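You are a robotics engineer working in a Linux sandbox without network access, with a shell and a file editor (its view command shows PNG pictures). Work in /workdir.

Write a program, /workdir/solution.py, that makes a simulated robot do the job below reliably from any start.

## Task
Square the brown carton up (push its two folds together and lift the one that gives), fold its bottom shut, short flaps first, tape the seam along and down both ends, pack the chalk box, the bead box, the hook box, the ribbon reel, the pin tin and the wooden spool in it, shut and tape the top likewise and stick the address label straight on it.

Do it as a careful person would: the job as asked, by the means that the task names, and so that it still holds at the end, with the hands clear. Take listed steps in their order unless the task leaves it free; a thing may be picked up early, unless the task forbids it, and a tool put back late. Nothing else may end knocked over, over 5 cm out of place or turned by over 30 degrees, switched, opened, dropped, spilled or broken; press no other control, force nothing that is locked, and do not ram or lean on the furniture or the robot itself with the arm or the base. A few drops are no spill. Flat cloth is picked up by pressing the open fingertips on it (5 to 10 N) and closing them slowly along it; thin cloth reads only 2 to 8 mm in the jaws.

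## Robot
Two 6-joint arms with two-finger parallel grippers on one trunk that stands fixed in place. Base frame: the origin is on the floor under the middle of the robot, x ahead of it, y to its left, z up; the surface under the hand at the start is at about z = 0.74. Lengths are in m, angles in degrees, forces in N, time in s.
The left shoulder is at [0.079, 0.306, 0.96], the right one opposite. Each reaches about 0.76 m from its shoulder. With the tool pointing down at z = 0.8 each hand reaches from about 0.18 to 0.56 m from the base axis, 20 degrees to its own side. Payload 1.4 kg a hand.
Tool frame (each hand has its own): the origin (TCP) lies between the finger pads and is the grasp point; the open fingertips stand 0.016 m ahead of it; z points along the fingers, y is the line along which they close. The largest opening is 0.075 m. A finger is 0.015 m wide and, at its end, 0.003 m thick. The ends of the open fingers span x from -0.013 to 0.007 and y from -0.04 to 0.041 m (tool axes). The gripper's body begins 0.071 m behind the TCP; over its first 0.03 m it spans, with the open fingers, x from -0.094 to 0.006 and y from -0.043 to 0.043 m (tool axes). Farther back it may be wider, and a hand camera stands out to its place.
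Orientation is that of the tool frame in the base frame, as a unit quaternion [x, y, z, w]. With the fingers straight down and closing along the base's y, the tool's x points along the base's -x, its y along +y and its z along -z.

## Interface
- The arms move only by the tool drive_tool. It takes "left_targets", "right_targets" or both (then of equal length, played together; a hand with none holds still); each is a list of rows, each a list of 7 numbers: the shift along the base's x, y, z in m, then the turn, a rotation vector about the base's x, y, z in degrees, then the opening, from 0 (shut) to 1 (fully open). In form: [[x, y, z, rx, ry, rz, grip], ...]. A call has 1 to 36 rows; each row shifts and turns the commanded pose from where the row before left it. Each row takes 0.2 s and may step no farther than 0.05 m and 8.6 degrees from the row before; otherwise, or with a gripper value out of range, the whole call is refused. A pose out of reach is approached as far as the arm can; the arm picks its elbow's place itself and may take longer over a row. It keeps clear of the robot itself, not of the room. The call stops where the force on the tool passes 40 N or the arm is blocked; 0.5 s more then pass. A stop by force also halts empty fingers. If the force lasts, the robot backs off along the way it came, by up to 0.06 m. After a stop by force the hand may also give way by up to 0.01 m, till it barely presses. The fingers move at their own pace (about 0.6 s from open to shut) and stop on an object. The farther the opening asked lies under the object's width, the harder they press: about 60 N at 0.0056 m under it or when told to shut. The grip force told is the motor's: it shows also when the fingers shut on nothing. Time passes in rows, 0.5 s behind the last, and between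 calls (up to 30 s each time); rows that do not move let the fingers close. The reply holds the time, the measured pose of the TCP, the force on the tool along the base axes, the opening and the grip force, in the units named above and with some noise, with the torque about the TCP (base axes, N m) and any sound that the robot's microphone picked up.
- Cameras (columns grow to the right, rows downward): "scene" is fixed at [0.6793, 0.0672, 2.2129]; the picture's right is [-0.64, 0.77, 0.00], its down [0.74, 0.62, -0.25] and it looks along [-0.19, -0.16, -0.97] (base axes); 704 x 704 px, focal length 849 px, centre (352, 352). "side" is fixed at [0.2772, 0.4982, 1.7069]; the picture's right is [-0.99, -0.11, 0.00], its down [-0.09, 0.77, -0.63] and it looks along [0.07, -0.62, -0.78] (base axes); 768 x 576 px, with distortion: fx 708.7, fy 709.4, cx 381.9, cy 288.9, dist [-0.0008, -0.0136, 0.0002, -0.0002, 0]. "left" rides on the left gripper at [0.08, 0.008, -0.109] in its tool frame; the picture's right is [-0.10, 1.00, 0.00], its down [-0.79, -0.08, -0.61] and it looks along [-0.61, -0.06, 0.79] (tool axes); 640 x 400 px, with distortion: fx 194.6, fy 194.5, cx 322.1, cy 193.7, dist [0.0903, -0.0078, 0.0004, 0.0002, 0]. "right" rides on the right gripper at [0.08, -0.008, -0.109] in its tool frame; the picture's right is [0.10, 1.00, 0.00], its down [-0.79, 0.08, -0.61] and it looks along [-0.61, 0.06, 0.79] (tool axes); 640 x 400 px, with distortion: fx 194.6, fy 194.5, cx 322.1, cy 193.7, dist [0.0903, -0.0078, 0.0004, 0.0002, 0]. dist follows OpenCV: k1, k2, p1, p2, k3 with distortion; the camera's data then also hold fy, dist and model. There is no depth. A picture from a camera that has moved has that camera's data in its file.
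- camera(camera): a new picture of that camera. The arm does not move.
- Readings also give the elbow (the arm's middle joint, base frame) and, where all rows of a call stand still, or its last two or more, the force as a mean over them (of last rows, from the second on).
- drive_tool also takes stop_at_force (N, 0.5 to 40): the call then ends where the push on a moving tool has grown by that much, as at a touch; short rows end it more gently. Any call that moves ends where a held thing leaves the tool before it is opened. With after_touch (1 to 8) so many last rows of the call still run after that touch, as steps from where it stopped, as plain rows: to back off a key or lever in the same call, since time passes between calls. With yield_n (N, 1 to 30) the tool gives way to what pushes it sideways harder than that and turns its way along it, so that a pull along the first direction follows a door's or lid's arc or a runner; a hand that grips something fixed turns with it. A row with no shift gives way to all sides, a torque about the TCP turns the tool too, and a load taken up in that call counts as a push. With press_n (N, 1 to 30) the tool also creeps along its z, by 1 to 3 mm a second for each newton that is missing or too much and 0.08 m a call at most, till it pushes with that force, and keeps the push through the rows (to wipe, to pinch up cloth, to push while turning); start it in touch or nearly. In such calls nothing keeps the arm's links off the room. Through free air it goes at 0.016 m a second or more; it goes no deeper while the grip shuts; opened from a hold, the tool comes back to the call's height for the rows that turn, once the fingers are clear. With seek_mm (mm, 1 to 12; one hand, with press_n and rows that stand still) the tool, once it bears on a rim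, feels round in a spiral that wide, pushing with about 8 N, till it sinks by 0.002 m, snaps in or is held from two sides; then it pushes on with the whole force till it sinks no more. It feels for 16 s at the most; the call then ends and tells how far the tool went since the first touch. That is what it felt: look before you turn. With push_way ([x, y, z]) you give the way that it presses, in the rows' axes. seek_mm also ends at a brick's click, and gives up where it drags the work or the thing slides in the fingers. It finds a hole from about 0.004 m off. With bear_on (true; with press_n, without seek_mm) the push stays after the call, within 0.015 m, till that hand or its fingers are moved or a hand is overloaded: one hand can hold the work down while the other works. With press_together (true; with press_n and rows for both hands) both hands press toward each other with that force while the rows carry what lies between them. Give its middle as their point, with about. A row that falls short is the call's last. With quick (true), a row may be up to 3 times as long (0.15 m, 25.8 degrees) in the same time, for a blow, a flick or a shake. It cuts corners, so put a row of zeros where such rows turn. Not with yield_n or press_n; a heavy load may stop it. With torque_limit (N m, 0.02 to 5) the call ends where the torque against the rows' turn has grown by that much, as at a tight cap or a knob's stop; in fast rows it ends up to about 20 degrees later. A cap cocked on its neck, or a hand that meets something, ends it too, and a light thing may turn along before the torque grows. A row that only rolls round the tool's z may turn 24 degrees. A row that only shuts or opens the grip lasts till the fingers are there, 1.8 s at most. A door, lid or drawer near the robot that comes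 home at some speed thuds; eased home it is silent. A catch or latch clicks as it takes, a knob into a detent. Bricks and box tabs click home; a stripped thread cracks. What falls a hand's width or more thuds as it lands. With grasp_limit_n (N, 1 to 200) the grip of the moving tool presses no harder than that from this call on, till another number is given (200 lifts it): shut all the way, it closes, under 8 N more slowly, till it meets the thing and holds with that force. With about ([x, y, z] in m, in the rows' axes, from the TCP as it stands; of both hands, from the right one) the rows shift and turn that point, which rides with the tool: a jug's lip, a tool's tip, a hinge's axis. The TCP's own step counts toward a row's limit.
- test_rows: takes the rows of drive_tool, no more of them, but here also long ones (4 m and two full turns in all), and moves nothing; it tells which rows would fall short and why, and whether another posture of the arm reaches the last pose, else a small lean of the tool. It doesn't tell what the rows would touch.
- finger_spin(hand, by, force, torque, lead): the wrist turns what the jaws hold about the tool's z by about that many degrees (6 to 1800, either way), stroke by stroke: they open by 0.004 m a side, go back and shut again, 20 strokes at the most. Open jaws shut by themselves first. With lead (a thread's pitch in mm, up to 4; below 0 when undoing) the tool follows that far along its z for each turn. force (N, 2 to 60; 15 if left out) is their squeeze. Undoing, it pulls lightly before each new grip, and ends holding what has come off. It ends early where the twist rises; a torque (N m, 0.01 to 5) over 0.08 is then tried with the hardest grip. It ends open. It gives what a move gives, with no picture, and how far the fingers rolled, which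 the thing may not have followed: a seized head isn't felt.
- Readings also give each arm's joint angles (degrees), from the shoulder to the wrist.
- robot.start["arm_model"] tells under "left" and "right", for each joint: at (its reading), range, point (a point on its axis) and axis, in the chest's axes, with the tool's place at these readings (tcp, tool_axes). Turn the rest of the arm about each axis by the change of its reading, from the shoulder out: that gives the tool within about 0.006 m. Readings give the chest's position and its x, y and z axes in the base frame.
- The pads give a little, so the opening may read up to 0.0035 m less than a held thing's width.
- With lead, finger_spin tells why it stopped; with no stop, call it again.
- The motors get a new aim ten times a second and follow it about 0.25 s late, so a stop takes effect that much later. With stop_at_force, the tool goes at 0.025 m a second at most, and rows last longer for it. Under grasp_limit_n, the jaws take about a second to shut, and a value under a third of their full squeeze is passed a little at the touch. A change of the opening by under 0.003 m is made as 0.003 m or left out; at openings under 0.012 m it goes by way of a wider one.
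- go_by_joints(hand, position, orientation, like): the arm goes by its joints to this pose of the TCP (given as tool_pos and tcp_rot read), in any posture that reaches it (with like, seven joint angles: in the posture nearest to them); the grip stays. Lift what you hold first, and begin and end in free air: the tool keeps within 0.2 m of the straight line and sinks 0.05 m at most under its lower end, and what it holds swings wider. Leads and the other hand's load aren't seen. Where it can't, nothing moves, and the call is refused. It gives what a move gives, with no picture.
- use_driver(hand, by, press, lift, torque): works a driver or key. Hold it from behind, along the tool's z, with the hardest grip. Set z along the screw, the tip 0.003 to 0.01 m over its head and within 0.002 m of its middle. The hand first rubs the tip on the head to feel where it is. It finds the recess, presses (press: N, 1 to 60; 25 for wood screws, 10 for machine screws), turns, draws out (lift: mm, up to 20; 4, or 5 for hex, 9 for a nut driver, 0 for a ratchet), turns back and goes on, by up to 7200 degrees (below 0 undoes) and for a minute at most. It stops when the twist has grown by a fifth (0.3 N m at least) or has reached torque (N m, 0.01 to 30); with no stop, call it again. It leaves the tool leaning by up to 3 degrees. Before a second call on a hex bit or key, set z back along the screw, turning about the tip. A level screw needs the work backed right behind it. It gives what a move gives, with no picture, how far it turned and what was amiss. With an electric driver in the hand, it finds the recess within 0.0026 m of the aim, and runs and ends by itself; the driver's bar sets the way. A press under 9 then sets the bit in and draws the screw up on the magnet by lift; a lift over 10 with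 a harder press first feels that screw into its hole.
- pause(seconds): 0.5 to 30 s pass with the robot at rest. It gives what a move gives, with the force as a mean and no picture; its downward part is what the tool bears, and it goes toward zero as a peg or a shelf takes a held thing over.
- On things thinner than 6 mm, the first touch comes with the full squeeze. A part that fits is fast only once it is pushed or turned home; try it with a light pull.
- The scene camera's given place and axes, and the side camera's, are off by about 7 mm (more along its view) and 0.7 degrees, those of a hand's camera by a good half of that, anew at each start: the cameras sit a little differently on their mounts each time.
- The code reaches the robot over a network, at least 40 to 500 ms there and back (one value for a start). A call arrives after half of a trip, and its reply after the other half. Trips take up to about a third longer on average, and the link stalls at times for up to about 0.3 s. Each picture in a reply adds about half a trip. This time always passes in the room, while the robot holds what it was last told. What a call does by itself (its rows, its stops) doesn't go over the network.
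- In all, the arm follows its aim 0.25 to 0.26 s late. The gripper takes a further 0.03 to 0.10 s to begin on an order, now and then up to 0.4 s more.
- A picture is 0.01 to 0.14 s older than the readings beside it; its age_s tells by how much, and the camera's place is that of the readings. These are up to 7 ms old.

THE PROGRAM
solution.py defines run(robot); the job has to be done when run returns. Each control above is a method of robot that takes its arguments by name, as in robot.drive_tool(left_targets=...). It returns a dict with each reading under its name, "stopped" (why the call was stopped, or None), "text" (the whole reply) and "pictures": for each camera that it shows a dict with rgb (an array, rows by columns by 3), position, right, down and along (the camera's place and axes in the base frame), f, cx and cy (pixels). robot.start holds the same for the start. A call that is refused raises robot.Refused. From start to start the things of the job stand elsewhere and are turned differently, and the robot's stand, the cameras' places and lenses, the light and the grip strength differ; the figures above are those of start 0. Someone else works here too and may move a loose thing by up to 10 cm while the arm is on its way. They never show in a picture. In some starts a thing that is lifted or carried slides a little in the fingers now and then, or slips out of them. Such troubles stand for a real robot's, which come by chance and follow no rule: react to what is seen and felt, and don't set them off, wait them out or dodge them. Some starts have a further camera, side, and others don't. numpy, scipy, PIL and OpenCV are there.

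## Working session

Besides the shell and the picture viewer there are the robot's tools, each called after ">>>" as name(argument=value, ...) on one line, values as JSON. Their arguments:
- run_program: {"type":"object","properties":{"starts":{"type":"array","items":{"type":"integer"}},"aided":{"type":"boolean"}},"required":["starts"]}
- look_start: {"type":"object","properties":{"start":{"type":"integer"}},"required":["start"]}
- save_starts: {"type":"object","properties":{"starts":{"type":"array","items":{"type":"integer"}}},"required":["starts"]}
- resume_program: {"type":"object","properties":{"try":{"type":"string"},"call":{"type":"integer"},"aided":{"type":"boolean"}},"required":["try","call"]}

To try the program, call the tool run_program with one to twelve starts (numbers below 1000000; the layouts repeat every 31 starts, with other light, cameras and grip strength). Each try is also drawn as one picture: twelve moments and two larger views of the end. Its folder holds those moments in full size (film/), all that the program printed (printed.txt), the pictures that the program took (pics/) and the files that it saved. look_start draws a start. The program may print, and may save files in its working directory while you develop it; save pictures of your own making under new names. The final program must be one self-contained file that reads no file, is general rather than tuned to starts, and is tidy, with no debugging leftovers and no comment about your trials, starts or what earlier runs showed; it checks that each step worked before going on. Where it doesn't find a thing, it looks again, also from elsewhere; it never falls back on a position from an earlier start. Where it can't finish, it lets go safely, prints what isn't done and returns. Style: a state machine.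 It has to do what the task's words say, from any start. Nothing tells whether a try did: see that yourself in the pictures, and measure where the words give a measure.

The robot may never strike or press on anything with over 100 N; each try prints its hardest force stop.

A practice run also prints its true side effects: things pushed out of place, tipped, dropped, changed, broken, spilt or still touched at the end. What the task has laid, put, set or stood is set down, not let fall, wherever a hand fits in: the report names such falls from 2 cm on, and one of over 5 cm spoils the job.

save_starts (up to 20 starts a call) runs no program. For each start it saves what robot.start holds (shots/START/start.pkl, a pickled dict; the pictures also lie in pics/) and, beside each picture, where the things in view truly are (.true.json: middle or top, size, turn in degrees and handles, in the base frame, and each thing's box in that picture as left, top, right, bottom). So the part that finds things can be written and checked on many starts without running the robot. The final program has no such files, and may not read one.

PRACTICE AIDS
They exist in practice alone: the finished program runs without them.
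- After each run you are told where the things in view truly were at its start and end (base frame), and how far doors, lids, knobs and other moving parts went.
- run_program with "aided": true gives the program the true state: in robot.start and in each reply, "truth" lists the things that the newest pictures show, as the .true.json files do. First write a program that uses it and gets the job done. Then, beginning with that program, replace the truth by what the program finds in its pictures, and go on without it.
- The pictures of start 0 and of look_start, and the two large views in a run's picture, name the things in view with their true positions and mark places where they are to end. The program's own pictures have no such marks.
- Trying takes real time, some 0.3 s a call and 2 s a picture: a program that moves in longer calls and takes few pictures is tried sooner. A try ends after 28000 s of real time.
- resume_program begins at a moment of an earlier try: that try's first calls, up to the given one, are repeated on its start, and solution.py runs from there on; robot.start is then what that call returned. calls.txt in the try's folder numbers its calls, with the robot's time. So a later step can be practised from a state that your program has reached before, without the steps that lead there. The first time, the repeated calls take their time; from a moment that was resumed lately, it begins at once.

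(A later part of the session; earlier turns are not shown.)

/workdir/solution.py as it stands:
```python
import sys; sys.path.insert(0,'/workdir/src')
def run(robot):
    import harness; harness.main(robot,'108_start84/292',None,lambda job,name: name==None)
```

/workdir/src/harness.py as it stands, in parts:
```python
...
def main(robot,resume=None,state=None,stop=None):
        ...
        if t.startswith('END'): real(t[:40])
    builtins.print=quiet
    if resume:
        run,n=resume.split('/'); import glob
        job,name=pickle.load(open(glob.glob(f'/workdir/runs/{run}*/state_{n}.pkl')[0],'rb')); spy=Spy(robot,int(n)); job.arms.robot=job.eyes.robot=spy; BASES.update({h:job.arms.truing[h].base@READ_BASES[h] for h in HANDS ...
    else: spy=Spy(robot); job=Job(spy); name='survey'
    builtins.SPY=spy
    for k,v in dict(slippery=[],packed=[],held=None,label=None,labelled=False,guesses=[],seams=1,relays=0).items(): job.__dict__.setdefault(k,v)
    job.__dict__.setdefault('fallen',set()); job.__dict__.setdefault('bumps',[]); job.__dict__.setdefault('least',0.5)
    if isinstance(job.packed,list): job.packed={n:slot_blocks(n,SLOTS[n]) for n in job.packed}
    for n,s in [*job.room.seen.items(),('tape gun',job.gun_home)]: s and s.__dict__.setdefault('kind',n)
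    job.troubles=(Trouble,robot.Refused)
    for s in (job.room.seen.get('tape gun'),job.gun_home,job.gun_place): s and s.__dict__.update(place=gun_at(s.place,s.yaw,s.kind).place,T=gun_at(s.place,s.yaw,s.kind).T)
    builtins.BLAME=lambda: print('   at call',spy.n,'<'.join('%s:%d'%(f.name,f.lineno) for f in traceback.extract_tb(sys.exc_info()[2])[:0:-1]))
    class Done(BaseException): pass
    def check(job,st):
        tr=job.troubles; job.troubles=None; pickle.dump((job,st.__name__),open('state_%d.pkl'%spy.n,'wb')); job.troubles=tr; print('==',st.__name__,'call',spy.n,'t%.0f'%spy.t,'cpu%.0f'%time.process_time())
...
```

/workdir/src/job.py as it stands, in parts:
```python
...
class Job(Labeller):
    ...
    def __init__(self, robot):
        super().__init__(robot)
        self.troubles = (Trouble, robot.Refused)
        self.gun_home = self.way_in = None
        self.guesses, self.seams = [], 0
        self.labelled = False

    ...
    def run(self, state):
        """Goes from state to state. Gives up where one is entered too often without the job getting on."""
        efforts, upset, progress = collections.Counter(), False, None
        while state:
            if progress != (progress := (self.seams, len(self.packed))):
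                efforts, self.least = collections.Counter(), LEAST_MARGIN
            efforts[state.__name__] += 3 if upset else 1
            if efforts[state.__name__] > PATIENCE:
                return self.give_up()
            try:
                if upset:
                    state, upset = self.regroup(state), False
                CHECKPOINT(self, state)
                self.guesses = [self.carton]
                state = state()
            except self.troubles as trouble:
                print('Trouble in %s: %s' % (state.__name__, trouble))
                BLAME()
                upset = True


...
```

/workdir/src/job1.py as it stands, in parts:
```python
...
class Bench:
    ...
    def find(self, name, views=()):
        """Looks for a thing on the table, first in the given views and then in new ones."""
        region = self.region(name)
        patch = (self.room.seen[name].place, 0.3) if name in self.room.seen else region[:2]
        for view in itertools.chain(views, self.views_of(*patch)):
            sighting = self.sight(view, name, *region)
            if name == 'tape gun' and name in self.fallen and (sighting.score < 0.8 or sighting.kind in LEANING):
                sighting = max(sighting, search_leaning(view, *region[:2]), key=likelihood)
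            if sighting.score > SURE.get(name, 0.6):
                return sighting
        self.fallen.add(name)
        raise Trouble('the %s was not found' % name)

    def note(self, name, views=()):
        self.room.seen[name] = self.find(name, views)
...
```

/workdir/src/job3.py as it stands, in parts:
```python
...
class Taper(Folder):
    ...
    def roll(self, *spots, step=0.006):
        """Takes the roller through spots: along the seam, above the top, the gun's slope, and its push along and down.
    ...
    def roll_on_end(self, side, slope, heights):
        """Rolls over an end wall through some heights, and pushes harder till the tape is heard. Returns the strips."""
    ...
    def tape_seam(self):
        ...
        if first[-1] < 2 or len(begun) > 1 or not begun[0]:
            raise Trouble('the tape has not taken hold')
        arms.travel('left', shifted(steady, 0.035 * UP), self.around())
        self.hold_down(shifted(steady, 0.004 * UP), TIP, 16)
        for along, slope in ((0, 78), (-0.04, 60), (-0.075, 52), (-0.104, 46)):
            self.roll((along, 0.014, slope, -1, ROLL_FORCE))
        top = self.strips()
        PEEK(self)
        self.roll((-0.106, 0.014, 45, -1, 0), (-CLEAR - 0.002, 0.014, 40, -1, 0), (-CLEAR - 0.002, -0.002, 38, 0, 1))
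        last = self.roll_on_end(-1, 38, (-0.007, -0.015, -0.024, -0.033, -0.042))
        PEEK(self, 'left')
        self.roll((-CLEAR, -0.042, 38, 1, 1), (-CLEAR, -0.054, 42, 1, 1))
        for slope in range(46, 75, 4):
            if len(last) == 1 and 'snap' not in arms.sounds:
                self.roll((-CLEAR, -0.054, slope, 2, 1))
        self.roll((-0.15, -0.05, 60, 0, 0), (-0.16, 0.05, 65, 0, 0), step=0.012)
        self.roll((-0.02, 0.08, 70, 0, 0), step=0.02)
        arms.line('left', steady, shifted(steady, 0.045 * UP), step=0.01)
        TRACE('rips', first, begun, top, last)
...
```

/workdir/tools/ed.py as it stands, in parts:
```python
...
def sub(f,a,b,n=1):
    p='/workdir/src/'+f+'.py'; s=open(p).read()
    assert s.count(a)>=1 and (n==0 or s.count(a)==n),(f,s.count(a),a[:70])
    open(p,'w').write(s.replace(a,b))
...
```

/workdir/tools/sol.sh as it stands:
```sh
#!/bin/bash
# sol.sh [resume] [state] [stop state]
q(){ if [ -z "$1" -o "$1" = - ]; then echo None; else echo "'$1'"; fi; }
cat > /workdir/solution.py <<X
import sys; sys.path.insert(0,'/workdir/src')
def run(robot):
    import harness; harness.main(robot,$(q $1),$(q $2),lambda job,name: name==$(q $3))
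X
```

```bash
cd /workdir && grep -n "roll \|rips\|Trouble\|Done\|Not done" runs/107_start78/trace.txt | tail -48 | cut -c1-150
```

```text
128:    roll [-0.1275 -0.054  42.      1.      1.    ] [-0.1257 -0.0032 -0.0556] 42 []
129:    roll [-0.1275 -0.054  46.      2.      1.    ] [-0.1268 -0.0044 -0.0581] 46 []
130:    roll [-0.1275 -0.054  50.      2.      1.    ] [-0.1275 -0.004  -0.0583] 50 ['snap']
131:    roll [-0.16  0.05 65.    0.    0.  ] [-0.1612 -0.0011  0.0482] 65 []
132:    roll [-0.02  0.08 70.    0.    0.  ] [-0.0226 -0.0024  0.0783] 71 []
133:    rips [3] [2] [7] [3]
292:Trouble in tape: the long flaps do not go down
307:    roll [ 0.1275 -0.046  88.     -6.5     0.    ] [ 0.1322  0.0003 -0.0517] 88 ['rip']
308:    roll [ 0.1275 -0.036  88.     -6.5    -1.    ] [ 0.1319  0.0012 -0.041 ] 88 ['rip']
309:    roll [ 0.1275 -0.024  88.     -6.5    -1.    ] [ 0.1315  0.0022 -0.0306] 88 []
310:    roll [ 0.1275 -0.008  88.     -6.5    -1.    ] [ 0.1317  0.0026 -0.0134] 88 ['rip']
311:    roll [ 0.1275 -0.004  88.     -1.     -1.    ] [ 0.1248  0.0039 -0.0036] 89 []
312:    roll [ 0.098  0.02  88.     0.     0.   ] [0.0932 0.     0.0163] 89 []
313:    roll [ 0.096  0.014 88.     0.     6.5  ] [0.0919 0.0022 0.0116] 89 ['rip']
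314:    roll [ 0.05   0.014 88.    -1.     6.5  ] [0.0468 0.0053 0.0122] 89 ['rip', 'rip']
317:    roll [ 0.     0.014 78.    -1.     6.5  ] [-0.0039  0.006   0.0118] 79 ['rip', 'rip', 'rip']
318:    roll [-0.04   0.014 60.    -1.     6.5  ] [-0.0408  0.007   0.0102] 61 ['rip', 'rip']
319:    roll [-0.075  0.014 52.    -1.     6.5  ] [-0.0757  0.0044  0.0092] 53 ['rip', 'rip']
320:    roll [-0.104  0.014 46.    -1.     6.5  ] [-0.1059  0.0042  0.009 ] 47 ['rip']
322:    roll [-0.1315 -0.012  38.      0.      1.    ] [-0.1378  0.0033 -0.0241] 40 []
323:    roll [-0.1275 -0.012  38.      6.5     1.    ] [-0.127  -0.0014 -0.0224] 39 []
324:    roll [-0.1275 -0.022  38.      6.5     1.    ] [-0.1273 -0.0007 -0.0311] 39 []
325:    roll [-0.1275 -0.032  38.      6.5     1.    ] [-0.1276 -0.0006 -0.0412] 39 ['rip']
326:    roll [-0.1275 -0.042  38.      6.5     1.    ] [-0.1277 -0.0005 -0.0512] 39 []
328:    roll [-0.1275 -0.054  42.      1.      1.    ] [-0.1249 -0.0009 -0.0585] 42 []
329:    roll [-0.1275 -0.054  46.      2.      1.    ] [-0.1238 -0.0024 -0.0611] 46 []
330:    roll [-0.1275 -0.054  50.      2.      1.    ] [-0.1244 -0.0006 -0.0612] 50 []
331:    roll [-0.1275 -0.054  54.      2.      1.    ] [-0.1263 -0.0002 -0.0605] 54 ['snap']
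332:    roll [-0.16  0.05 65.    0.    0.  ] [-0.1591  0.0021  0.0439] 65 []
333:    roll [-0.02  0.08 70.    0.    0.  ] [-0.0226  0.0031  0.0746] 71 []
334:    rips [3] [3] [8] [1]
335:Trouble in tape: the tape does not run along the whole seam and down both ends
351:    roll [ 0.1275 -0.046  88.     -6.5     0.    ] [ 0.1285  0.002  -0.0506] 88 ['rip', 'snap', 'rip', 'snap', 'rip']
352:    roll [ 0.1275 -0.036  88.     -6.5    -1.    ] [ 0.1291  0.0029 -0.0418] 88 []
353:    roll [ 0.1275 -0.024  88.     -6.5    -1.    ] [ 0.1287  0.003  -0.0306] 88 ['rip']
354:    roll [ 0.1275 -0.008  88.     -6.5    -1.    ] [ 0.1286  0.0038 -0.0139] 88 ['rip']
355:    roll [ 0.1275 -0.004  88.     -1.     -1.    ] [ 0.1221  0.0056 -0.0026] 89 []
356:    roll [ 0.098  0.02  88.     0.     0.   ] [0.0921 0.0005 0.0157] 90 []
357:    roll [ 0.096  0.014 88.     0.     6.5  ] [0.0937 0.0061 0.014 ] 89 ['rip']
358:    roll [ 0.05   0.014 88.    -1.     6.5  ] [0.0501 0.0083 0.0131] 88 ['rip']
361:    roll [ 0.     0.014 78.    -1.     6.5  ] [-0.0018  0.0101  0.0126] 79 ['rip', 'rip']
362:    roll [-0.04   0.014 60.    -1.     6.5  ] [-0.0413  0.0094  0.0114] 61 ['rip', 'rip']
363:    roll [-0.075  0.014 52.    -1.     6.5  ] [-0.0767  0.0067  0.0102] 53 ['rip', 'rip']
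364:    roll [-0.104  0.014 46.    -1.     6.5  ] [-0.1047  0.0062  0.0096] 47 ['rip', 'rip']
366:Trouble in tape: right hand out of reach, approached as far as the arm can: row 12 (row 12: the arm would meet the other arm; short by 0.005 m and
376:Trouble in take_gun: the tape gun is not where it was seen
394:Trouble in tape: the long flaps do not go down
397:Not done: shutting and taping the top, sticking the label on, tidying up.
```

```bash
cd /workdir && cat tools/ed.py && cat > v/e1.py <<'X'
import sys; sys.path.insert(0,'tools'); from ed import *
sub('job3',"""        self.roll((-0.106, 0.014, 45, -1, 0), (-CLEAR - 0.002, 0.014, 40, -1, 0), (-CLEAR - 0.002, -0.002, 38, 0, 1))
        last = self.roll_on_end(-1, 38, (-0.007, -0.015, -0.024, -0.033, -0.042))
""","""        reached = self.roll((-0.106, 0.014, 45, -1, 0), (-CLEAR - 0.002, 0.014, 40, -1, 0), (-CLEAR - 0.002, -0.002, 38, 0, 1))[2]
        up = -0.002 + np.clip(-0.017 - reached, -0.014, 0.004)
        self.roll((-CLEAR - 0.002, up, 38, 0, 1))
        last = self.roll_on_end(-1, 38, np.linspace(up - 0.001, -0.042, 4))
""",1)
sub('job',"self.guesses, self.seams = [], 0","self.guesses, self.seams, self.slips = [], 0, 0",1)
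sub('job',"        self.fallen.add(name)\n\n    def regroup","        self.fallen.add(name)\n        self.slips += 1\n\n    def regroup",1)
sub('job',"(progress := (self.seams, len(self.packed)))","(progress := (self.seams, len(self.packed), min(self.slips, 20)))",1)
sub('job','''Gives up where one is entered too often without the job getting on."""''','''Gives up where one is entered too often, without the job getting on or a thing slipping."""''',1)
sub('harness',"job.__dict__.setdefault('least',0.5)","job.__dict__.setdefault('least',0.5); job.__dict__.setdefault('slips',0)",1)
X
python3 v/e1.py; cat src/job1.py src/job2.py
```

```text
"""usage: from ed import sub"""
def sub(f,a,b,n=1):
    p='/workdir/src/'+f+'.py'; s=open(p).read()
    assert s.count(a)>=1 and (n==0 or s.count(a)==n),(f,s.count(a),a[:70])
    open(p,'w').write(s.replace(a,b))
def span(f,a,z,b):
    """replace from a up to (not including) z; z=None: to the end"""
    p='/workdir/src/'+f+'.py'; s=open(p).read(); assert s.count(a)==1,(f,s.count(a),a)
    i=s.index(a); j=len(s) if z is None else s.index(z,i+len(a))
    open(p,'w').write(s[:i]+b+s[j:])
from eyes import *


# ---------------------------------------------------------------- keeping track of things

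SURE = {'flat carton': 0.35, 'rod block': 0.45, 'sheet': 0.55, 'label': 0.72, 'tape gun': 0.7}
LEAST_MARGIN = 0.5


def loose(place=0.008, yaw=3.0, skew=0.0, short=0.0, long=0.0, tilt=0.0):
    """How far the carton's pose and shape may be from what is thought."""
    return vec(place, place, 0.002 * tilt, tilt, tilt, yaw, skew, short, short, long, long) + 1e-6


def agree(a, b):
    """Whether two sightings are of a thing that lies the same way in the same place."""
    return math.dist(a.place[:2], b.place[:2]) < 0.016 and abs(a.yaw - b.yaw) < 12 and alike(a.kind, b.kind)


def likelihood(seen):
    return seen.score - 0.08 * (seen.kind in LEANING)


class Bench:
    """What the robot knows of the bench and the carton, and how it finds that out."""

    def __init__(self, robot):
        self.arms = Arms(robot)
        self.eyes = Eyes(robot, self.arms)
        self.room = Room()
        self.carton = self.hold = self.gun_place = self.held = self.label = None
        self.slippery, self.bumps, self.fallen, self.packed = [], [], set(), {}
        self.least = LEAST_MARGIN

    def required(self, plan, what):
        """The option of a plan that has margin enough. Each time that one has not, a little less is asked for."""
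        margin, option = plan
        if margin < self.least:
            self.least = max(self.least - 2.5, -9)
            raise Trouble('there is no room to ' + what)
        return option

    def around(self, *without):
        """All that a travelling arm has to keep clear of."""
        return self.room.blocks(*without) + (self.carton.blocks() if self.carton else [])

    def park(self, hands=HANDS):
        for hand in sorted(hands, key=lambda h: -self.arms.pose(h)[2, 3]):
            self.arms.park(hand, self.around())

    def go(self, hand, T, opening=None, blocks=None, **options):
        """Takes a hand to T; the other one, if it is idle and in the way, makes room."""
        goal = arm_balls(hand, reach(hand, T), self.arms.shape(hand))
        if arms_gap(goal, self.arms.balls(other(hand))) < 0.1:
            self.park([other(hand)])
        self.arms.travel(hand, T, self.around() if blocks is None else blocks, opening, **options)

    def go_both(self, poses, opening):
        goals = {h: arm_balls(h, reach(h, poses[h]), hand_balls(opening)) for h in HANDS}
        for hand in sorted(HANDS, key=lambda h: -min(arms_gap(goals[h], self.arms.balls(other(h))), 0.1)):
            self.arms.travel(hand, poses[hand], self.around(), opening)

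    def region(self, name):
        """Where a thing is looked for: middle, reach, yaw, its swing, and the places that others take up."""
        room = self.room
        if name == 'flat carton':
            return vec(0.47, -0.22, TABLE), (0.28, 0.35), -88, 48
        if room.bench is None:
            ahead = {'rod block': (0.06, 0.5, 0), 'tape gun': (-0.07, -0.34, 0)}[name]
            return self.carton.middle + ahead, 0.2, 5, 25
        yaw = azimuth(room.bench[:3, 0])
        if name == 'tape gun' and name in room.seen:
            return room.seen[name].place, 0.36 if name in self.fallen else 0.15, room.seen[name].yaw, 180 if name in self.fallen else 60
        if name in Room.LANDMARKS:
            T = room.bench @ Room.LANDMARKS[name]
            return T[:3, 3], 0.13, azimuth(T[:3, 0]), 25
        if name == 'sheet':
            return apply(room.bench, (0.43, 0.48, 0)), 0.13, yaw, 25
        if name == 'label':
            return apply(room.bench, (0.37, 0.82, 0)), 0.2, yaw - 90, 55
        others = [b for n in room.seen if n not in (name, 'rod block') for b in room.shapes(n)]
        taken = [standing(apply(room.bench, (*p, 0)), yaw, (1, 1, 0.2)) for p in ((-0.5, 0.8), (-0.5, 0), (0.4, 1.45))]
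        taken += [Block(b.T, b.half + 0.012) for b in others]
        taken += [Block(shifted(b.T, lift * UP), b.half + 0.008) for b in self.carton.blocks() for lift in (0.015, 0.035)]
        if name in self.fallen:
            return apply(room.bench, (0.3, 0.5, 0)), (0.38, 0.55), 0, 180, vacancy(taken, others + [self.carton.solid()] + self.carton.blocks())
        return apply(room.bench, (0.23, 0.74, 0)), 0.29, 0, 180, vacancy(taken)

    def views_of(self, target, reach):
        """One view after another of a patch of the table: the scene camera's, then the hands' from several sides."""
        yield self.eyes.look('scene')
        hands = sorted(HANDS, key=lambda h: np.linalg.norm(target - arm_base(h)))
        for i, (x, y) in enumerate(((0, 0), (-0.5, 0), (0.5, 0), (0, -0.5), (0, 0.5))):
            hand = hands[i == 3]
            if self.eyes.watch(hand, target + np.max(reach) * vec(x, y, 0), 0.15, self.around(), 25 * i, distances=(0.3, 0.36, 0.43)):
                yield self.eyes.look(hand)
                yield self.eyes.look('scene')

    def sight(self, view, name, *region, **options):
        """The best match of a thing in a view; one that has fallen may lie in any way."""
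        kinds = [kind for kind in FALLEN if kind.startswith(name) and name in self.fallen] or [name]
        kinds += [was.kind for n, was in self.room.seen.items() if n == name and was.kind in LEANING]
        seen = max((search(view, kind, *region, **options) for kind in kinds), key=likelihood)
        yaw, period = self.room.seen.get(name, seen).yaw, min(STENCILS[seen.kind].period, 180 if name in ITEMS else 360)
        return Sighting(seen.kind, seen.place, yaw + wrap(seen.yaw - yaw, period or 1e-6), seen.score)

    def find(self, name, views=()):
        """Looks for a thing on the table, first in the given views and then in new ones."""
        region = self.region(name)
        patch = (self.room.seen[name].place, 0.3) if name in self.room.seen else region[:2]
        for view in itertools.chain(views, self.views_of(*patch)):
            sighting = self.sight(view, name, *region)
            if name == 'tape gun' and name in self.fallen and (sighting.score < 0.8 or sighting.kind in LEANING):
                sighting = max(sighting, search_leaning(view, *region[:2]), key=likelihood)
            if sighting.score > SURE.get(name, 0.6):
                return sighting
        self.fallen.add(name)
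        raise Trouble('the %s was not found' % name)

    def note(self, name, views=()):
        self.room.seen[name] = self.find(name, views)

    def approach(self, hand, name, hover, opening):
        """Takes a hand over a thing and checks that it has not been moved, from there or else from elsewhere."""
        was = self.room.seen[name]
        self.go(hand, hover(was), opening)
        seen = self.sight(self.eyes.look(hand), name, was.place, 0.03, was.yaw, 180 if name in ITEMS else 30)
        unclear = seen.score < 0.8 * SURE.get(name, 0.6)
        if unclear:
            self.park()
            found = self.find(name)
            seen = seen if seen.score > 0.55 * SURE.get(name, 0.6) and agree(seen, found) else found
        self.room.seen[name] = seen
        if not agree(seen, was):
            raise Trouble('the %s is not where it was seen' % name)
        if unclear:
            self.go(hand, hover(seen), opening)
        return seen

    def review(self):
        """Checks with the scene camera that the loose things in its sight are still in their places."""
        view = self.eyes.look('scene')
        for name in [n for n in ('tape gun', 'label', *ITEMS) if n in self.room.seen]:
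            was, eye = self.room.seen[name], view.T[:3, 3]
            P = np.array([vec(*b.T[:2, 3], was.place[2]) + d for b in self.room.shapes(name) for d in 0.025 * SHELL[SHELL[:, 2] == 0][::3]])
            far = np.linalg.norm(P - eye, axis=1, keepdims=True)
            if view.shows(P).all() and first_hits(eye, (P - eye) / far, self.carton.blocks())[0].min() > 8:
                sure = SURE.get(name, 0.6)
                if search(view, was.kind, was.place, 0.004, was.yaw, 0).score < 0.75 * sure:
                    seen = self.sight(view, name, *self.region(name))
                    TRACE('review', name, seen.score, seen.place - was.place)
                    self.room.seen[name] = seen if seen.score > sure else was

    def true_up(self, scene):
        """Views the flat carton from many poses to learn how the arms and cameras truly lie. Returns the views."""
        arms, C, sightings, views = self.arms, self.carton, [], []
        blocks = [Block(b.T, b.half + 0.025) for b in self.around()] + [standing((0.6, 0), 0, (0.85, 2, 0.1))]
        for hand in HANDS:
            poses = [T for T in vantages(hand, C.middle, (0.29, 0.38)) if spare(hand, ik(hand, T)) > 10
                     and comfort({hand: T}, 0, blocks) > 10 and T[2, 3] > TABLE + 0.14]
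            joints = np.array([ik(hand, T) for T in poses]) * vec(2, 2, 2, 1, 1, 0.7)
            picked = [0]
            while len(picked) < 5:
                picked.append(int(np.linalg.norm(joints[:, None] - joints[picked], axis=2).min(axis=1).argmax()))
            for i in sorted(picked[1:], key=lambda k: joints[k, 5]) + [0]:
                arms.travel(hand, poses[i], blocks, 0)
                view = self.eyes.look(hand)
                fit = Fit(C, loose(0, 0), [view])
                views.append(view)
                if fit.found > 80 and fit.support > 0.5:
                    sightings.append((hand, view.reads[hand], fit.moves[0] @ view.tool @ arms.truing[hand].mount,
                                      fit.P[-6:, -6:] * np.outer(view.spread, view.spread)))
            arms.park(hand, blocks)
        again = Fit(C, loose(0.006, 1.5), [self.eyes.look('scene')])
        if again.support < 0.5 or np.linalg.norm(again.shape.middle - C.middle) > 0.004:
            raise Trouble('the carton moved while it was measured')
        truing, slide, misses = calibrate(sightings, C.middle)
        if min(sum(s[0] == h and m < 60 for s, m in zip(sightings, misses)) for h in HANDS) < 3:
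            raise Trouble('the views of the carton do not agree')
        arms.true_up(truing)
        self.carton, self.eyes.doubt = C.but(slide @ C.T), 1.0
        scene.pivot, scene.spread = scene.T[:3, 3], vec(0.007, 0.007, 0.012, 0.7, 0.7, 0.7)
        self.eyes.scene_move = Fit(self.carton, loose(0, 0), [scene]).moves[0] @ self.eyes.scene_move
        return [self.eyes.place(view) for view in [scene] + views]

    def locate(self, spread, watchers=HANDS, cameras=(), guesses=()):
        """Fits the carton to the pictures of the scene camera, of some hands that go to look and of other cameras."""
        watchers = [h for h in watchers if self.eyes.watch(h, self.carton.middle, 0.16, self.around())]
        views, guesses = [self.eyes.look(camera) for camera in ('scene', *watchers, *cameras)], guesses or [self.carton]
        fits = [Fit(C, spread, views) for C in guesses]
        if max(fit.support for fit in fits) < 0.6:
            fits += [Fit(roughly(views[0], C), np.maximum(2 * spread, loose(0.015, 6)), views) for C in guesses]
        fit = max(fits, key=lambda f: f.support * f.found ** 0.15)
        if fit.support < 0.4:
            raise Trouble('the carton does not look as it should')
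        self.carton = fit.shape
        return self.carton
from job1 import *


# ---------------------------------------------------------------- handling the carton

CLAMP_FORCE = 6.0


class Folder(Bench):
    """The moves that shift, open, turn and fold the carton."""

    def touch(self, hand, T, level=TABLE):
        """Feels for a level under a pose. Returns by how much it seems to lie too high, and the hand's lag in free air."""
        self.arms.line(hand, shifted(T, (level + 0.01 - apply(T, TIP)[2]) * UP), step=0.012)
        self.arms.shift(hand, -0.002 * UP)
        trail = self.arms.lag(hand)
        error = self.arms.feel(hand, -0.002 * UP, trail) - level
        TRACE('table', hand, error, trail)
        if abs(error) > 0.011:
            raise Trouble('something is in the way of the fingers')
        return error, trail

    def clamped(self, points, plans, force, down=0.0):
        """The commands under which the two fingertips push toward each other at the points."""
        way = force * unit(points['right'] - points['left'])
        return {h: loaded(h, clamping(points, h, plans[h]), [(SIDE[h] * way - down * UP, points[h])]) for h in HANDS}

    def slide_flat(self, goal):
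        arms, C = self.arms, self.carton
        plans, depth = self.required(plan_slide(C, goal, self.room.blocks()), 'slide the carton')
        errors = dict.fromkeys(HANDS, 0.0)

        def points(C, out, up):
            return {h: vec(*p[:2], TABLE + errors[h] + up) for h, p in folds(C, depth, out).items()}

        self.go_both(self.clamped(points(C, 0.011, 0.06), plans, 0), 0)
        C = self.unmoved(loose(0.004, 1))
        for h in HANDS:
            errors[h], _ = self.touch(h, clamping(points(C, 0.011, 0), h, plans[h]))
            arms.shift(h, 0.004 * UP)
        arms.both(*[self.clamped(points(C, out, 0.0005), plans, *push) for out, push in ((0.011, [0]), (0.002, [0]), (0.002, (2.5, 1.5)))], step=0.004)
        way = [C.but(blend(C.T, goal.T, s)) for s in (0.25, 0.5, 0.75, 1)]
        arms.both(*[self.clamped(points(c, 0.002, 0.0005), plans, 2.5, 1.5) for c in way], step=0.007)
        self.carton = goal
        arms.both(*[self.clamped(points(goal, 0.011, up), plans, 0) for up in (0.003, 0.07)], step=0.01)

    def unmoved(self, spread):
        """Checks with all cameras that the carton is still where the hands have come for it."""
        was = self.carton
        d, a = gap(was.T, self.locate(spread, (), HANDS).T)
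        if d > 0.012 or a > 5:
            raise Trouble('the carton has been moved')
        return self.carton

    def pin_lower_layer(self, pin):
        """Sets the left fingertips on the strip of the lower layer that shows under the upper one; returns their pose."""
        arms, height = self.arms, 0.0022
        error, trail = self.touch('left', shifted(pin_pose(self.carton, *pin), 0.018 * self.carton.w))
        for beyond in (0.003, 0.004, 0.005, 0.003, 0.006):
            C = self.carton
            before = shifted(pin_pose(C, *pin), 0.011 * C.w + (error + height) * UP)
            arms.line('left', shifted(before, 0.007 * C.w + 0.003 * UP), before, step=0.003)
            arms.settle('left', before, 0.0008)
            arms.shift('left', -(0.011 + beyond) * C.w, step=0.003)
            rise = arms.feel('left', -0.002 * UP - 0.0005 * C.w, trail) - TABLE - error
            TRACE('rise', rise)
            if 0.5 * BOARD < rise < 1.35 * BOARD:
                return arms.pose('left')
            height += math.copysign(0.0012, BOARD - rise)
            arms.shift('left', 0.009 * UP)
            self.locate(loose(0.004, 1.5), (), HANDS)
        raise Trouble('the finger missed the lower layer')

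    def open_up(self):
        arms = self.arms
        pin, lifter = self.required(plan_squaring(self.carton, self.room.blocks()), 'square the carton')
        self.go_both({'left': shifted(pin_pose(self.carton, *pin), 0.018 * self.carton.w + 0.05 * UP),
                      'right': shifted(fold_pose(self.carton, *lifter, 0), 0.018 * self.carton.e + 0.05 * UP)}, 0)
        C = self.unmoved(loose(0.004, 1))
        low = (self.touch('right', shifted(fold_pose(C, *lifter, 0), 0.018 * C.e))[0] - 0.0065) * UP
        arms.line('right', shifted(fold_pose(C, *lifter, 2), low + 0.018 * C.e))
        T = self.pin_lower_layer(pin)
        arms.line('left', loaded('left', T, [(-15 * UP, apply(T, TIP))]), step=0.004)
        C = self.locate(loose(0.004, 1.5), (), HANDS)

        def swing(angles, step):
            arms.line('right', *[shifted(fold_pose(C, *lifter, a), low - 0.009 * C.e * ramp(-a, -90, -30)) for a in angles], step=step)

        swing(range(2, 43, 8), 0.004)
        self.carton = C.but(skew=42)
        if abs(self.locate(loose(0.004, 1.5, 8), (), HANDS).skew - 42) > 15:
            raise Trouble('the fold did not give')
        C = self.carton
        swing([*range(48, 135, 8), 134, *range(126, 69, -8)], 0.012)
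        self.carton = C.but(skew=84)
        arms.shift('right', 0.03 * C.e + 0.03 * UP)
        arms.line('left', T, shifted(T, 0.025 * C.w + 0.012 * UP), step=0.008)

    def pinch(self, hand, force):
        self.arms.grip(hand, 0, grasp_limit_n=force)
        if not 0.0008 < self.arms.width(hand) < 0.008:
            raise Trouble('the fingers missed the flap')

    def let_go(self, hand, opening=0.03, back=0.045):
        self.arms.grip(hand, opening)
        self.arms.line(hand, backed(self.arms.cmd[hand], back))

    def raise_up(self, goal):
        """Takes the carton by its far flap and stands it at the goal, squared."""
        arms, C = self.arms, self.carton
        goal = before_shearing(goal)
        option = self.required(plan_raising(C, goal, self.room.blocks()), 'stand the carton up')
        TRACE('raise', option)
        self.go('right', backed(raising(C, goal, *option)[0][1], 0.04), 0.036)
        steps = raising(self.unmoved(loose(0.004, 1.5, 2, 1, 2)), goal, *option)
        path = [T for _, T in steps]
        arms.line('right', *path[:2], step=0.01)
        arms.line('right', path[2], step=0.01, opening=0.022)
        self.pinch('right', 30)
        arms.line('right', *path[3:], step=0.012)
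        leaning = steps[-1][0]
        self.carton = leaning.but(skew=90 if C.sealed else 78)
        self.carton = self.carton.but(shifted(leaning.T, leaning.hinge('F')[0] - self.carton.hinge('F')[0]))
        for _ in range(0 if C.sealed else 4):
            C = self.locate(loose(0.008, 3, 8, 1, 3, 2), ['left'], ['right'])
            if abs(C.skew - 90) < 2:
                break
            shear = -(WIDTH * C.g @ C.e + math.copysign(0.002, C.g @ C.e)) * heading(C.yaw)
            T = on_far_flap(leaning, 74, option[1])
            leaning = leaning.but(shifted(leaning.T, shear))
            arms.line('right', shifted(T, -0.008 * C.f), shifted(T, shear - 0.008 * C.f), on_far_flap(leaning, 79, option[1]), step=0.008)
            self.carton = C.but(skew=90)
        arms.line('right', set_down(leaning, option[1]), step=0.005, opening=0.0125 * C.sealed)
        self.carton = upright(self.carton.middle + 0.015 * leaning.f, self.carton.yaw, C.sealed, **C.flaps)
        self.let_go('right', back=0.036)

    def clamp_ends(self, place, plans):
        """Takes the standing carton between two fingertips. Returns the commands for holding it elsewhere."""
        def at(C, lift, force=CLAMP_FORCE, out=0.0):
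            return self.clamped(ends(C, place, out, lift), plans, force)

        self.go_both(at(self.carton, 0, 0, 0.02), 0)
        C = self.unmoved(loose(0.004, 1.5, 1))
        self.arms.both(at(C, 0, 0), at(C, 0), step=0.005)
        return at

    def carry(self, goal):
        """Shifts the carton to the goal when it lies or its upper end is shut."""
        plans = self.required(plan_carry(self.carton, goal, self.room.blocks()), 'shift the carton')
        TRACE('carry', plans)
        at, C = self.clamp_ends(HANDLE, plans), self.carton
        self.arms.both(*[at(C.but(blend(C.T, goal.T, s)), 0.004) for s in (0, 0.25, 0.5, 0.75, 1)], step=0.006)
        C = self.carton = C.but(goal.T)
        self.arms.both(at(C, 0), at(C, 0, 0), at(C, 0.01, 0, 0.02), step=0.008)

    def drag(self, hand, T, way, force):
        """Presses the fingertips on a thing at T and draws it along."""
        self.go(hand, shifted(T, 0.035 * UP), 0)
        pushes = [(shifted(T, share * way), force * (0.4 * min(5 * share, 1) * unit(way) - UP)) for share in (0, 0.2, 1)]
        self.arms.line(hand, T, *[loaded(hand, P, [(push, apply(P, TIP))]) for P, push in pushes], step=0.007)
        PEEK(self, hand)
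        self.arms.line(hand, shifted(T, way), shifted(T, way + 0.035 * UP), step=0.012)

    def shift_carton(self, goal):
        """Takes the standing carton to the goal or part of the way: between two fingertips, by a long flap or under one fingertip."""
        C, blocks = self.carton, self.room.blocks()
        bends = [(k, BEND[k] if C.flaps[k] > 10 else -1) for k in 'FN' if C.flaps[k] < 70]

        def means():
            for part in (C.but(blend(C.T, goal.T, share)) for share in (1, 0.5, 0.25)):
                if min(C.flaps.values()) > 28:
                    yield plan_carry(C, part, blocks)[0], functools.partial(self.carry, part)
                for bend in bends:
                    yield plan_bend(C, *bend, blocks, part)[0], functools.partial(self.bend, *bend, part)
            if not bends:
                margin, option = plan_carton_drag(C, goal, self.room, blocks)
                yield margin, functools.partial(self.drag, *option, 12)

        self.required(best(means(), lambda plan: plan[:1], LEAST_MARGIN), 'shift the carton')[1]()
        self.locate(loose(0.012, 4, 1.5, 3, 6))

    def swing_over(self):
        """Lifts the carton by two points off its middle, so that it swings onto its side, and lays it down."""
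        plans = self.required(plan_swing(self.carton, self.room.blocks(), self.slippery), 'turn the carton over')
        TRACE('swing', plans)
        at, C = self.clamp_ends(PIVOT, plans), self.carton
        self.arms.both(at(C, 0.028), step=0.005)
        leaning = C.but(about(near_foot(C) + (WIDTH + 2 * BOARD) * C.f, turn(C.e, -12)) @ C.T)
        if self.locate(loose(0.004, 1.5, tilt=2), (), HANDS, [C, leaning]).f[2] > -0.08:
            self.slippery += plans.values()
            self.arms.both(at(C, 0.028, 0, 0.02), step=0.008)
            raise Trouble('the fingertips slide on the carton')
        farther, past, nearer = (C.but(shifted(C.T, ahead * C.f)) for ahead in (0.045, -0.02, -0.04))
        self.carton = turned_over(C)
        self.arms.both(at(C, SWING_HEIGHT), at(farther, 0.08), at(farther, 0.059), at(past, 0.054), at(nearer, 0.043), step=0.005)
        PEEK(self)
        self.arms.both(at(nearer, 0.043, 0), at(nearer, 0.05, 0, 0.025), step=0.008)

    def bend(self, k, angle, goal=None):
        """Pinches a flap, draws the carton by it to the goal, if any, and bends it on its crease.

        The hand bears down on an empty carton, which would else tip over rather than bend."""
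        arms, C = self.arms, self.carton
        hold = self.required(plan_bend(C, k, angle, self.room.blocks(), goal), 'bend a flap')
        hand = hold[0]
        TRACE('bend', k, hold)
        self.go(hand, backed(bent(C, k, flap_hold(C, k, *hold), C.flaps[k]), 0.045), 0.035)
        C = self.unmoved(loose(0.004, 1.5, 1.5, 3, 3))
        arms.line(hand, bent(C, k, flap_hold(C, k, *hold), C.flaps[k]), step=0.012)
        self.pinch(hand, 40 if k in 'LR' else 60)
        lift = 0.005 if k in 'LR' else 0.002
        arms.shift(hand, lift * UP)
        C = C.but(goal.T) if goal else C
        foot = C.hinge(k)[0] + WIDTH * C.hinge(k)[1] - SIDE[hand] * 0.06 * C.e

        def arc(a, b, lift, force=0.0):
            poses = [shifted(bent(C, k, flap_hold(C, k, *hold), x), lift * UP) for x in np.linspace(a, b, int(abs(b - a) / 6) + 2)]
            return [loaded(hand, T, [(-force * UP, foot)]) for T in poses]

        trial = min(angle, C.flaps[k] + 24)
        arms.line(hand, *arc(C.flaps[k], trial, lift), step=0.008)
        TRACE('trial', twist(arms.pose(hand) @ inv(arms.cmd[hand]), arms.cmd[hand][:3, 3]), arms.force(hand))
        if arms.pose(hand)[2, 3] - arms.cmd[hand][2, 3] > 0.016:
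            arms.line(hand, *arc(trial, C.flaps[k], 0), step=0.008)
            self.carton = C
            raise Trouble('a flap jams')
        arms.line(hand, *arc(trial, angle, lift, 3.5 * (angle > 60 and not C.sealed)), step=0.008)
        PEEK(self)
        arms.line(hand, *arc(angle, 0.53 * angle, 0), step=0.008)
        self.carton = C.but(**{k: 0.48 * angle})
        self.let_go(hand, 0.028)

    def press_short_flaps(self):
        """Presses both short flaps down into the carton, each against the other."""
        arms, C = self.arms, self.carton
        plans = self.required(plan_press(C, self.room.blocks()), 'press the short flaps')
        TRACE('press', plans)

        def poses(angles, force, up=0.0):
            spots = {h: pressing(C, h, plans[h], a) for h, a in zip(HANDS, angles)}
            return {h: loaded(h, shifted(T, up * UP), [(force * push, point)]) for h, (T, point, push) in spots.items()}

        self.go_both(poses([C.flaps[k] - 22 for k in 'LR'], 0), 0)
        C = self.unmoved(loose(0.004, 1.5, 1.5, 4, 2))
        start = vec(C.flaps['L'], C.flaps['R'])
        arms.both(poses(start - 5, 0), *[poses(a, 3.5) for a in np.linspace(start + 5, (PRESS, PRESS), 14)], step=0.007)
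        arms.both(*[poses((a, a), 3.5) for a in (112, 96, 80)], poses((65, 65), 0), poses((55, 55), 0, 0.06), step=0.012)
        self.carton = C.but(L=69, R=69)

    def squeeze(self, k):
        """Overbends a short flap that is nearly down by squeezing it toward its wall."""
        arms = self.arms
        option = self.required(plan_squeeze(self.carton, k, self.room.blocks()), 'crease a short flap')
        hand = option[0]
        TRACE('squeeze', k, option)
        self.go(hand, astride(self.carton, k, option, 0.05, -0.05), 0.07)
        C = self.unmoved(loose(0.004, 1.5, 1.5, 4, 2))
        above = astride(C, k, option, 0.05, -0.036)
        arms.line(hand, above, grasp_limit_n=45)
        arms.settle(hand, above)
        arms.shift(hand, -0.046 * UP, step=0.008)
        miss = arms.tip(hand) - apply(astride(C, k, option, 0.05, 0.01), TIP)
        TRACE('down', miss @ C.T[:3, :3], arms.force(hand))
        if miss[2] > 0.007 or np.linalg.norm(miss) > 0.014:
            arms.line(hand, above, step=0.01)
            raise Trouble('the fingers do not get astride the wall')
        arms.line(hand, astride(C, k, option, 0.052, DEPTH), step=0.008, opening=0.062)
        for opening in (0.046, 0.034, 0.022, 0.013):
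            arms.play({hand: [astride(C, k, option, opening, DEPTH)] * 2}, {hand: opening})
        PEEK(self, hand)
        arms.line(hand, astride(C, k, option, 0.048, 0.02), step=0.012, opening=0.06)
        arms.line(hand, astride(C, k, option, 0.048, -0.05), step=0.01)
        self.carton = C.but(**{k: 91})
```

```bash
cd /workdir && ls runs/108_start88 | grep state_ | sed 's/state_//; s/.pkl//' | sort -n | tail -8 | tr '\n' ' '; tools/sol.sh 108_start88/808
```

```text
745 808 818 828 838 848 858 868 
```

>>> resume_program(try="108_start88", call=808, aided=true)

```text
start 88: the program ran to its end; ended at 1615 s after 192 calls; force stops 0; side effects: none; picture: runs/110_start88/film.png
truly, at the start (base frame, m): brown carton middle [0.514, -0.123, 0.742], turned -71.0 degrees; chalk box middle [0.561, 0.165, 0.752], turned -84.0 degrees; brown carton inside top [0.472, -0.137, 0.818], turned -71.0 degrees; bead box middle [0.672, 0.031, 0.757], turned 155.0 degrees; hook box middle [0.406, 0.134, 0.75], turned -99.0 degrees; ribbon reel middle [0.476, 0.052, 0.754], turned 141.0 degrees; pin tin middle [0.384, 0.023, 0.753], turned -94.0 degrees; wooden spool middle [0.425, 0.269, 0.76], turned -8.0 degrees; address label middle [0.646, 0.175, 0.815], turned -88.0 degrees; brown carton left bottom flap middle [0.422, -0.117, 0.748], turned to 0.0 degrees (shut 90.0, open 0.0); brown carton front bottom flap middle [0.43, -0.151, 0.742], turned to 0.0 degrees (shut 90.0, open 0.0); brown carton back bottom flap middle [0.478, -0.293, 0.751], turned to 0.0 degrees (shut 90.0, open 0.0); brown carton left wall middle [0.503, -0.089, 0.748], turned to 2.0 degrees (shut 90.0, open 0.0); cone holder middle [0.398, 0.32, 0.757], turned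 -92.0 degrees; brown carton back wall middle [0.562, -0.265, 0.751], turned to 178.0 degrees (shut 90.0, open 0.0); spool rod middle [0.491, 0.322, 0.794], turned -92.0 degrees
truly, at the end (base frame, m): brown carton middle [0.531, -0.149, 0.792], turned -54.0 degrees; chalk box middle [0.536, -0.221, 0.759], turned 119.0 degrees; brown carton inside top [0.469, -0.194, 0.748], turned -54.0 degrees; bead box middle [0.502, -0.17, 0.76], turned 123.0 degrees; hook box middle [0.462, -0.121, 0.757], turned 127.0 degrees; ribbon reel middle [0.418, -0.157, 0.761], turned -104.0 degrees; pin tin middle [0.481, -0.251, 0.76], turned -100.0 degrees; wooden spool middle [0.45, -0.208, 0.764], turned 100.0 degrees; address label middle [0.447, -0.22, 0.845], turned -145.0 degrees; cone holder middle [0.403, 0.44, 0.757], turned -92.0 degrees; cone holder middle [0.4, 0.38, 0.757], turned -92.0 degrees; cone holder middle [0.405, 0.5, 0.757], turned -92.0 degrees; cone holder middle [0.398, 0.32, 0.757], turned -92.0 degrees; spool rod middle [0.491, 0.322, 0.794], turned -92.0 degrees; spool rod middle [0.533, 0.32, 0.794], turned -92.0 degrees; brown carton back top flap middle [0.439, -0.219, 0.843], turned to 90.3 degrees (shut 90.0, open 0.0)
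truly, parts that move: brown carton left bottom flap turns from 90 (shut) to 0 (open) degrees: 0 at the start, 0 to 162.4 on the way, 89.7 at the end; brown carton front bottom flap turns from 90 (shut) to 0 (open) degrees: 0 at the start, -5.1 to 90.3 on the way, 90 at the end; brown carton back bottom flap turns from 90 (shut) to 0 (open) degrees: 0 at the start, -1.8 to 90.3 on the way, 90 at the end; brown carton left wall turns from 90 (shut) to 0 (open) degrees: 2 at the start, 2 to 90.4 on the way, 88.9 at the end; brown carton back wall turns from 90 (shut) to 0 (open) degrees: 178 at the start, 89.6 to 178 on the way, 91.1 at the end; brown carton left top flap turns from 90 (shut) to 0 (open) degrees: 0 at the start, 0 to 146.6 on the way, 90 at the end; brown carton front top flap turns from 90 (shut) to 0 (open) degrees: 0 at the start, -1.5 to 90.3 on the way, 90.2 at the end; brown carton back top flap turns from 90 (shut) to 0 (open) degrees: 0 at the start, -1.7 to 90.3 on the way, 90.3 at the end
@997 Done.
END call 1000 t1615 cpu11 mem152 [0.531,
```

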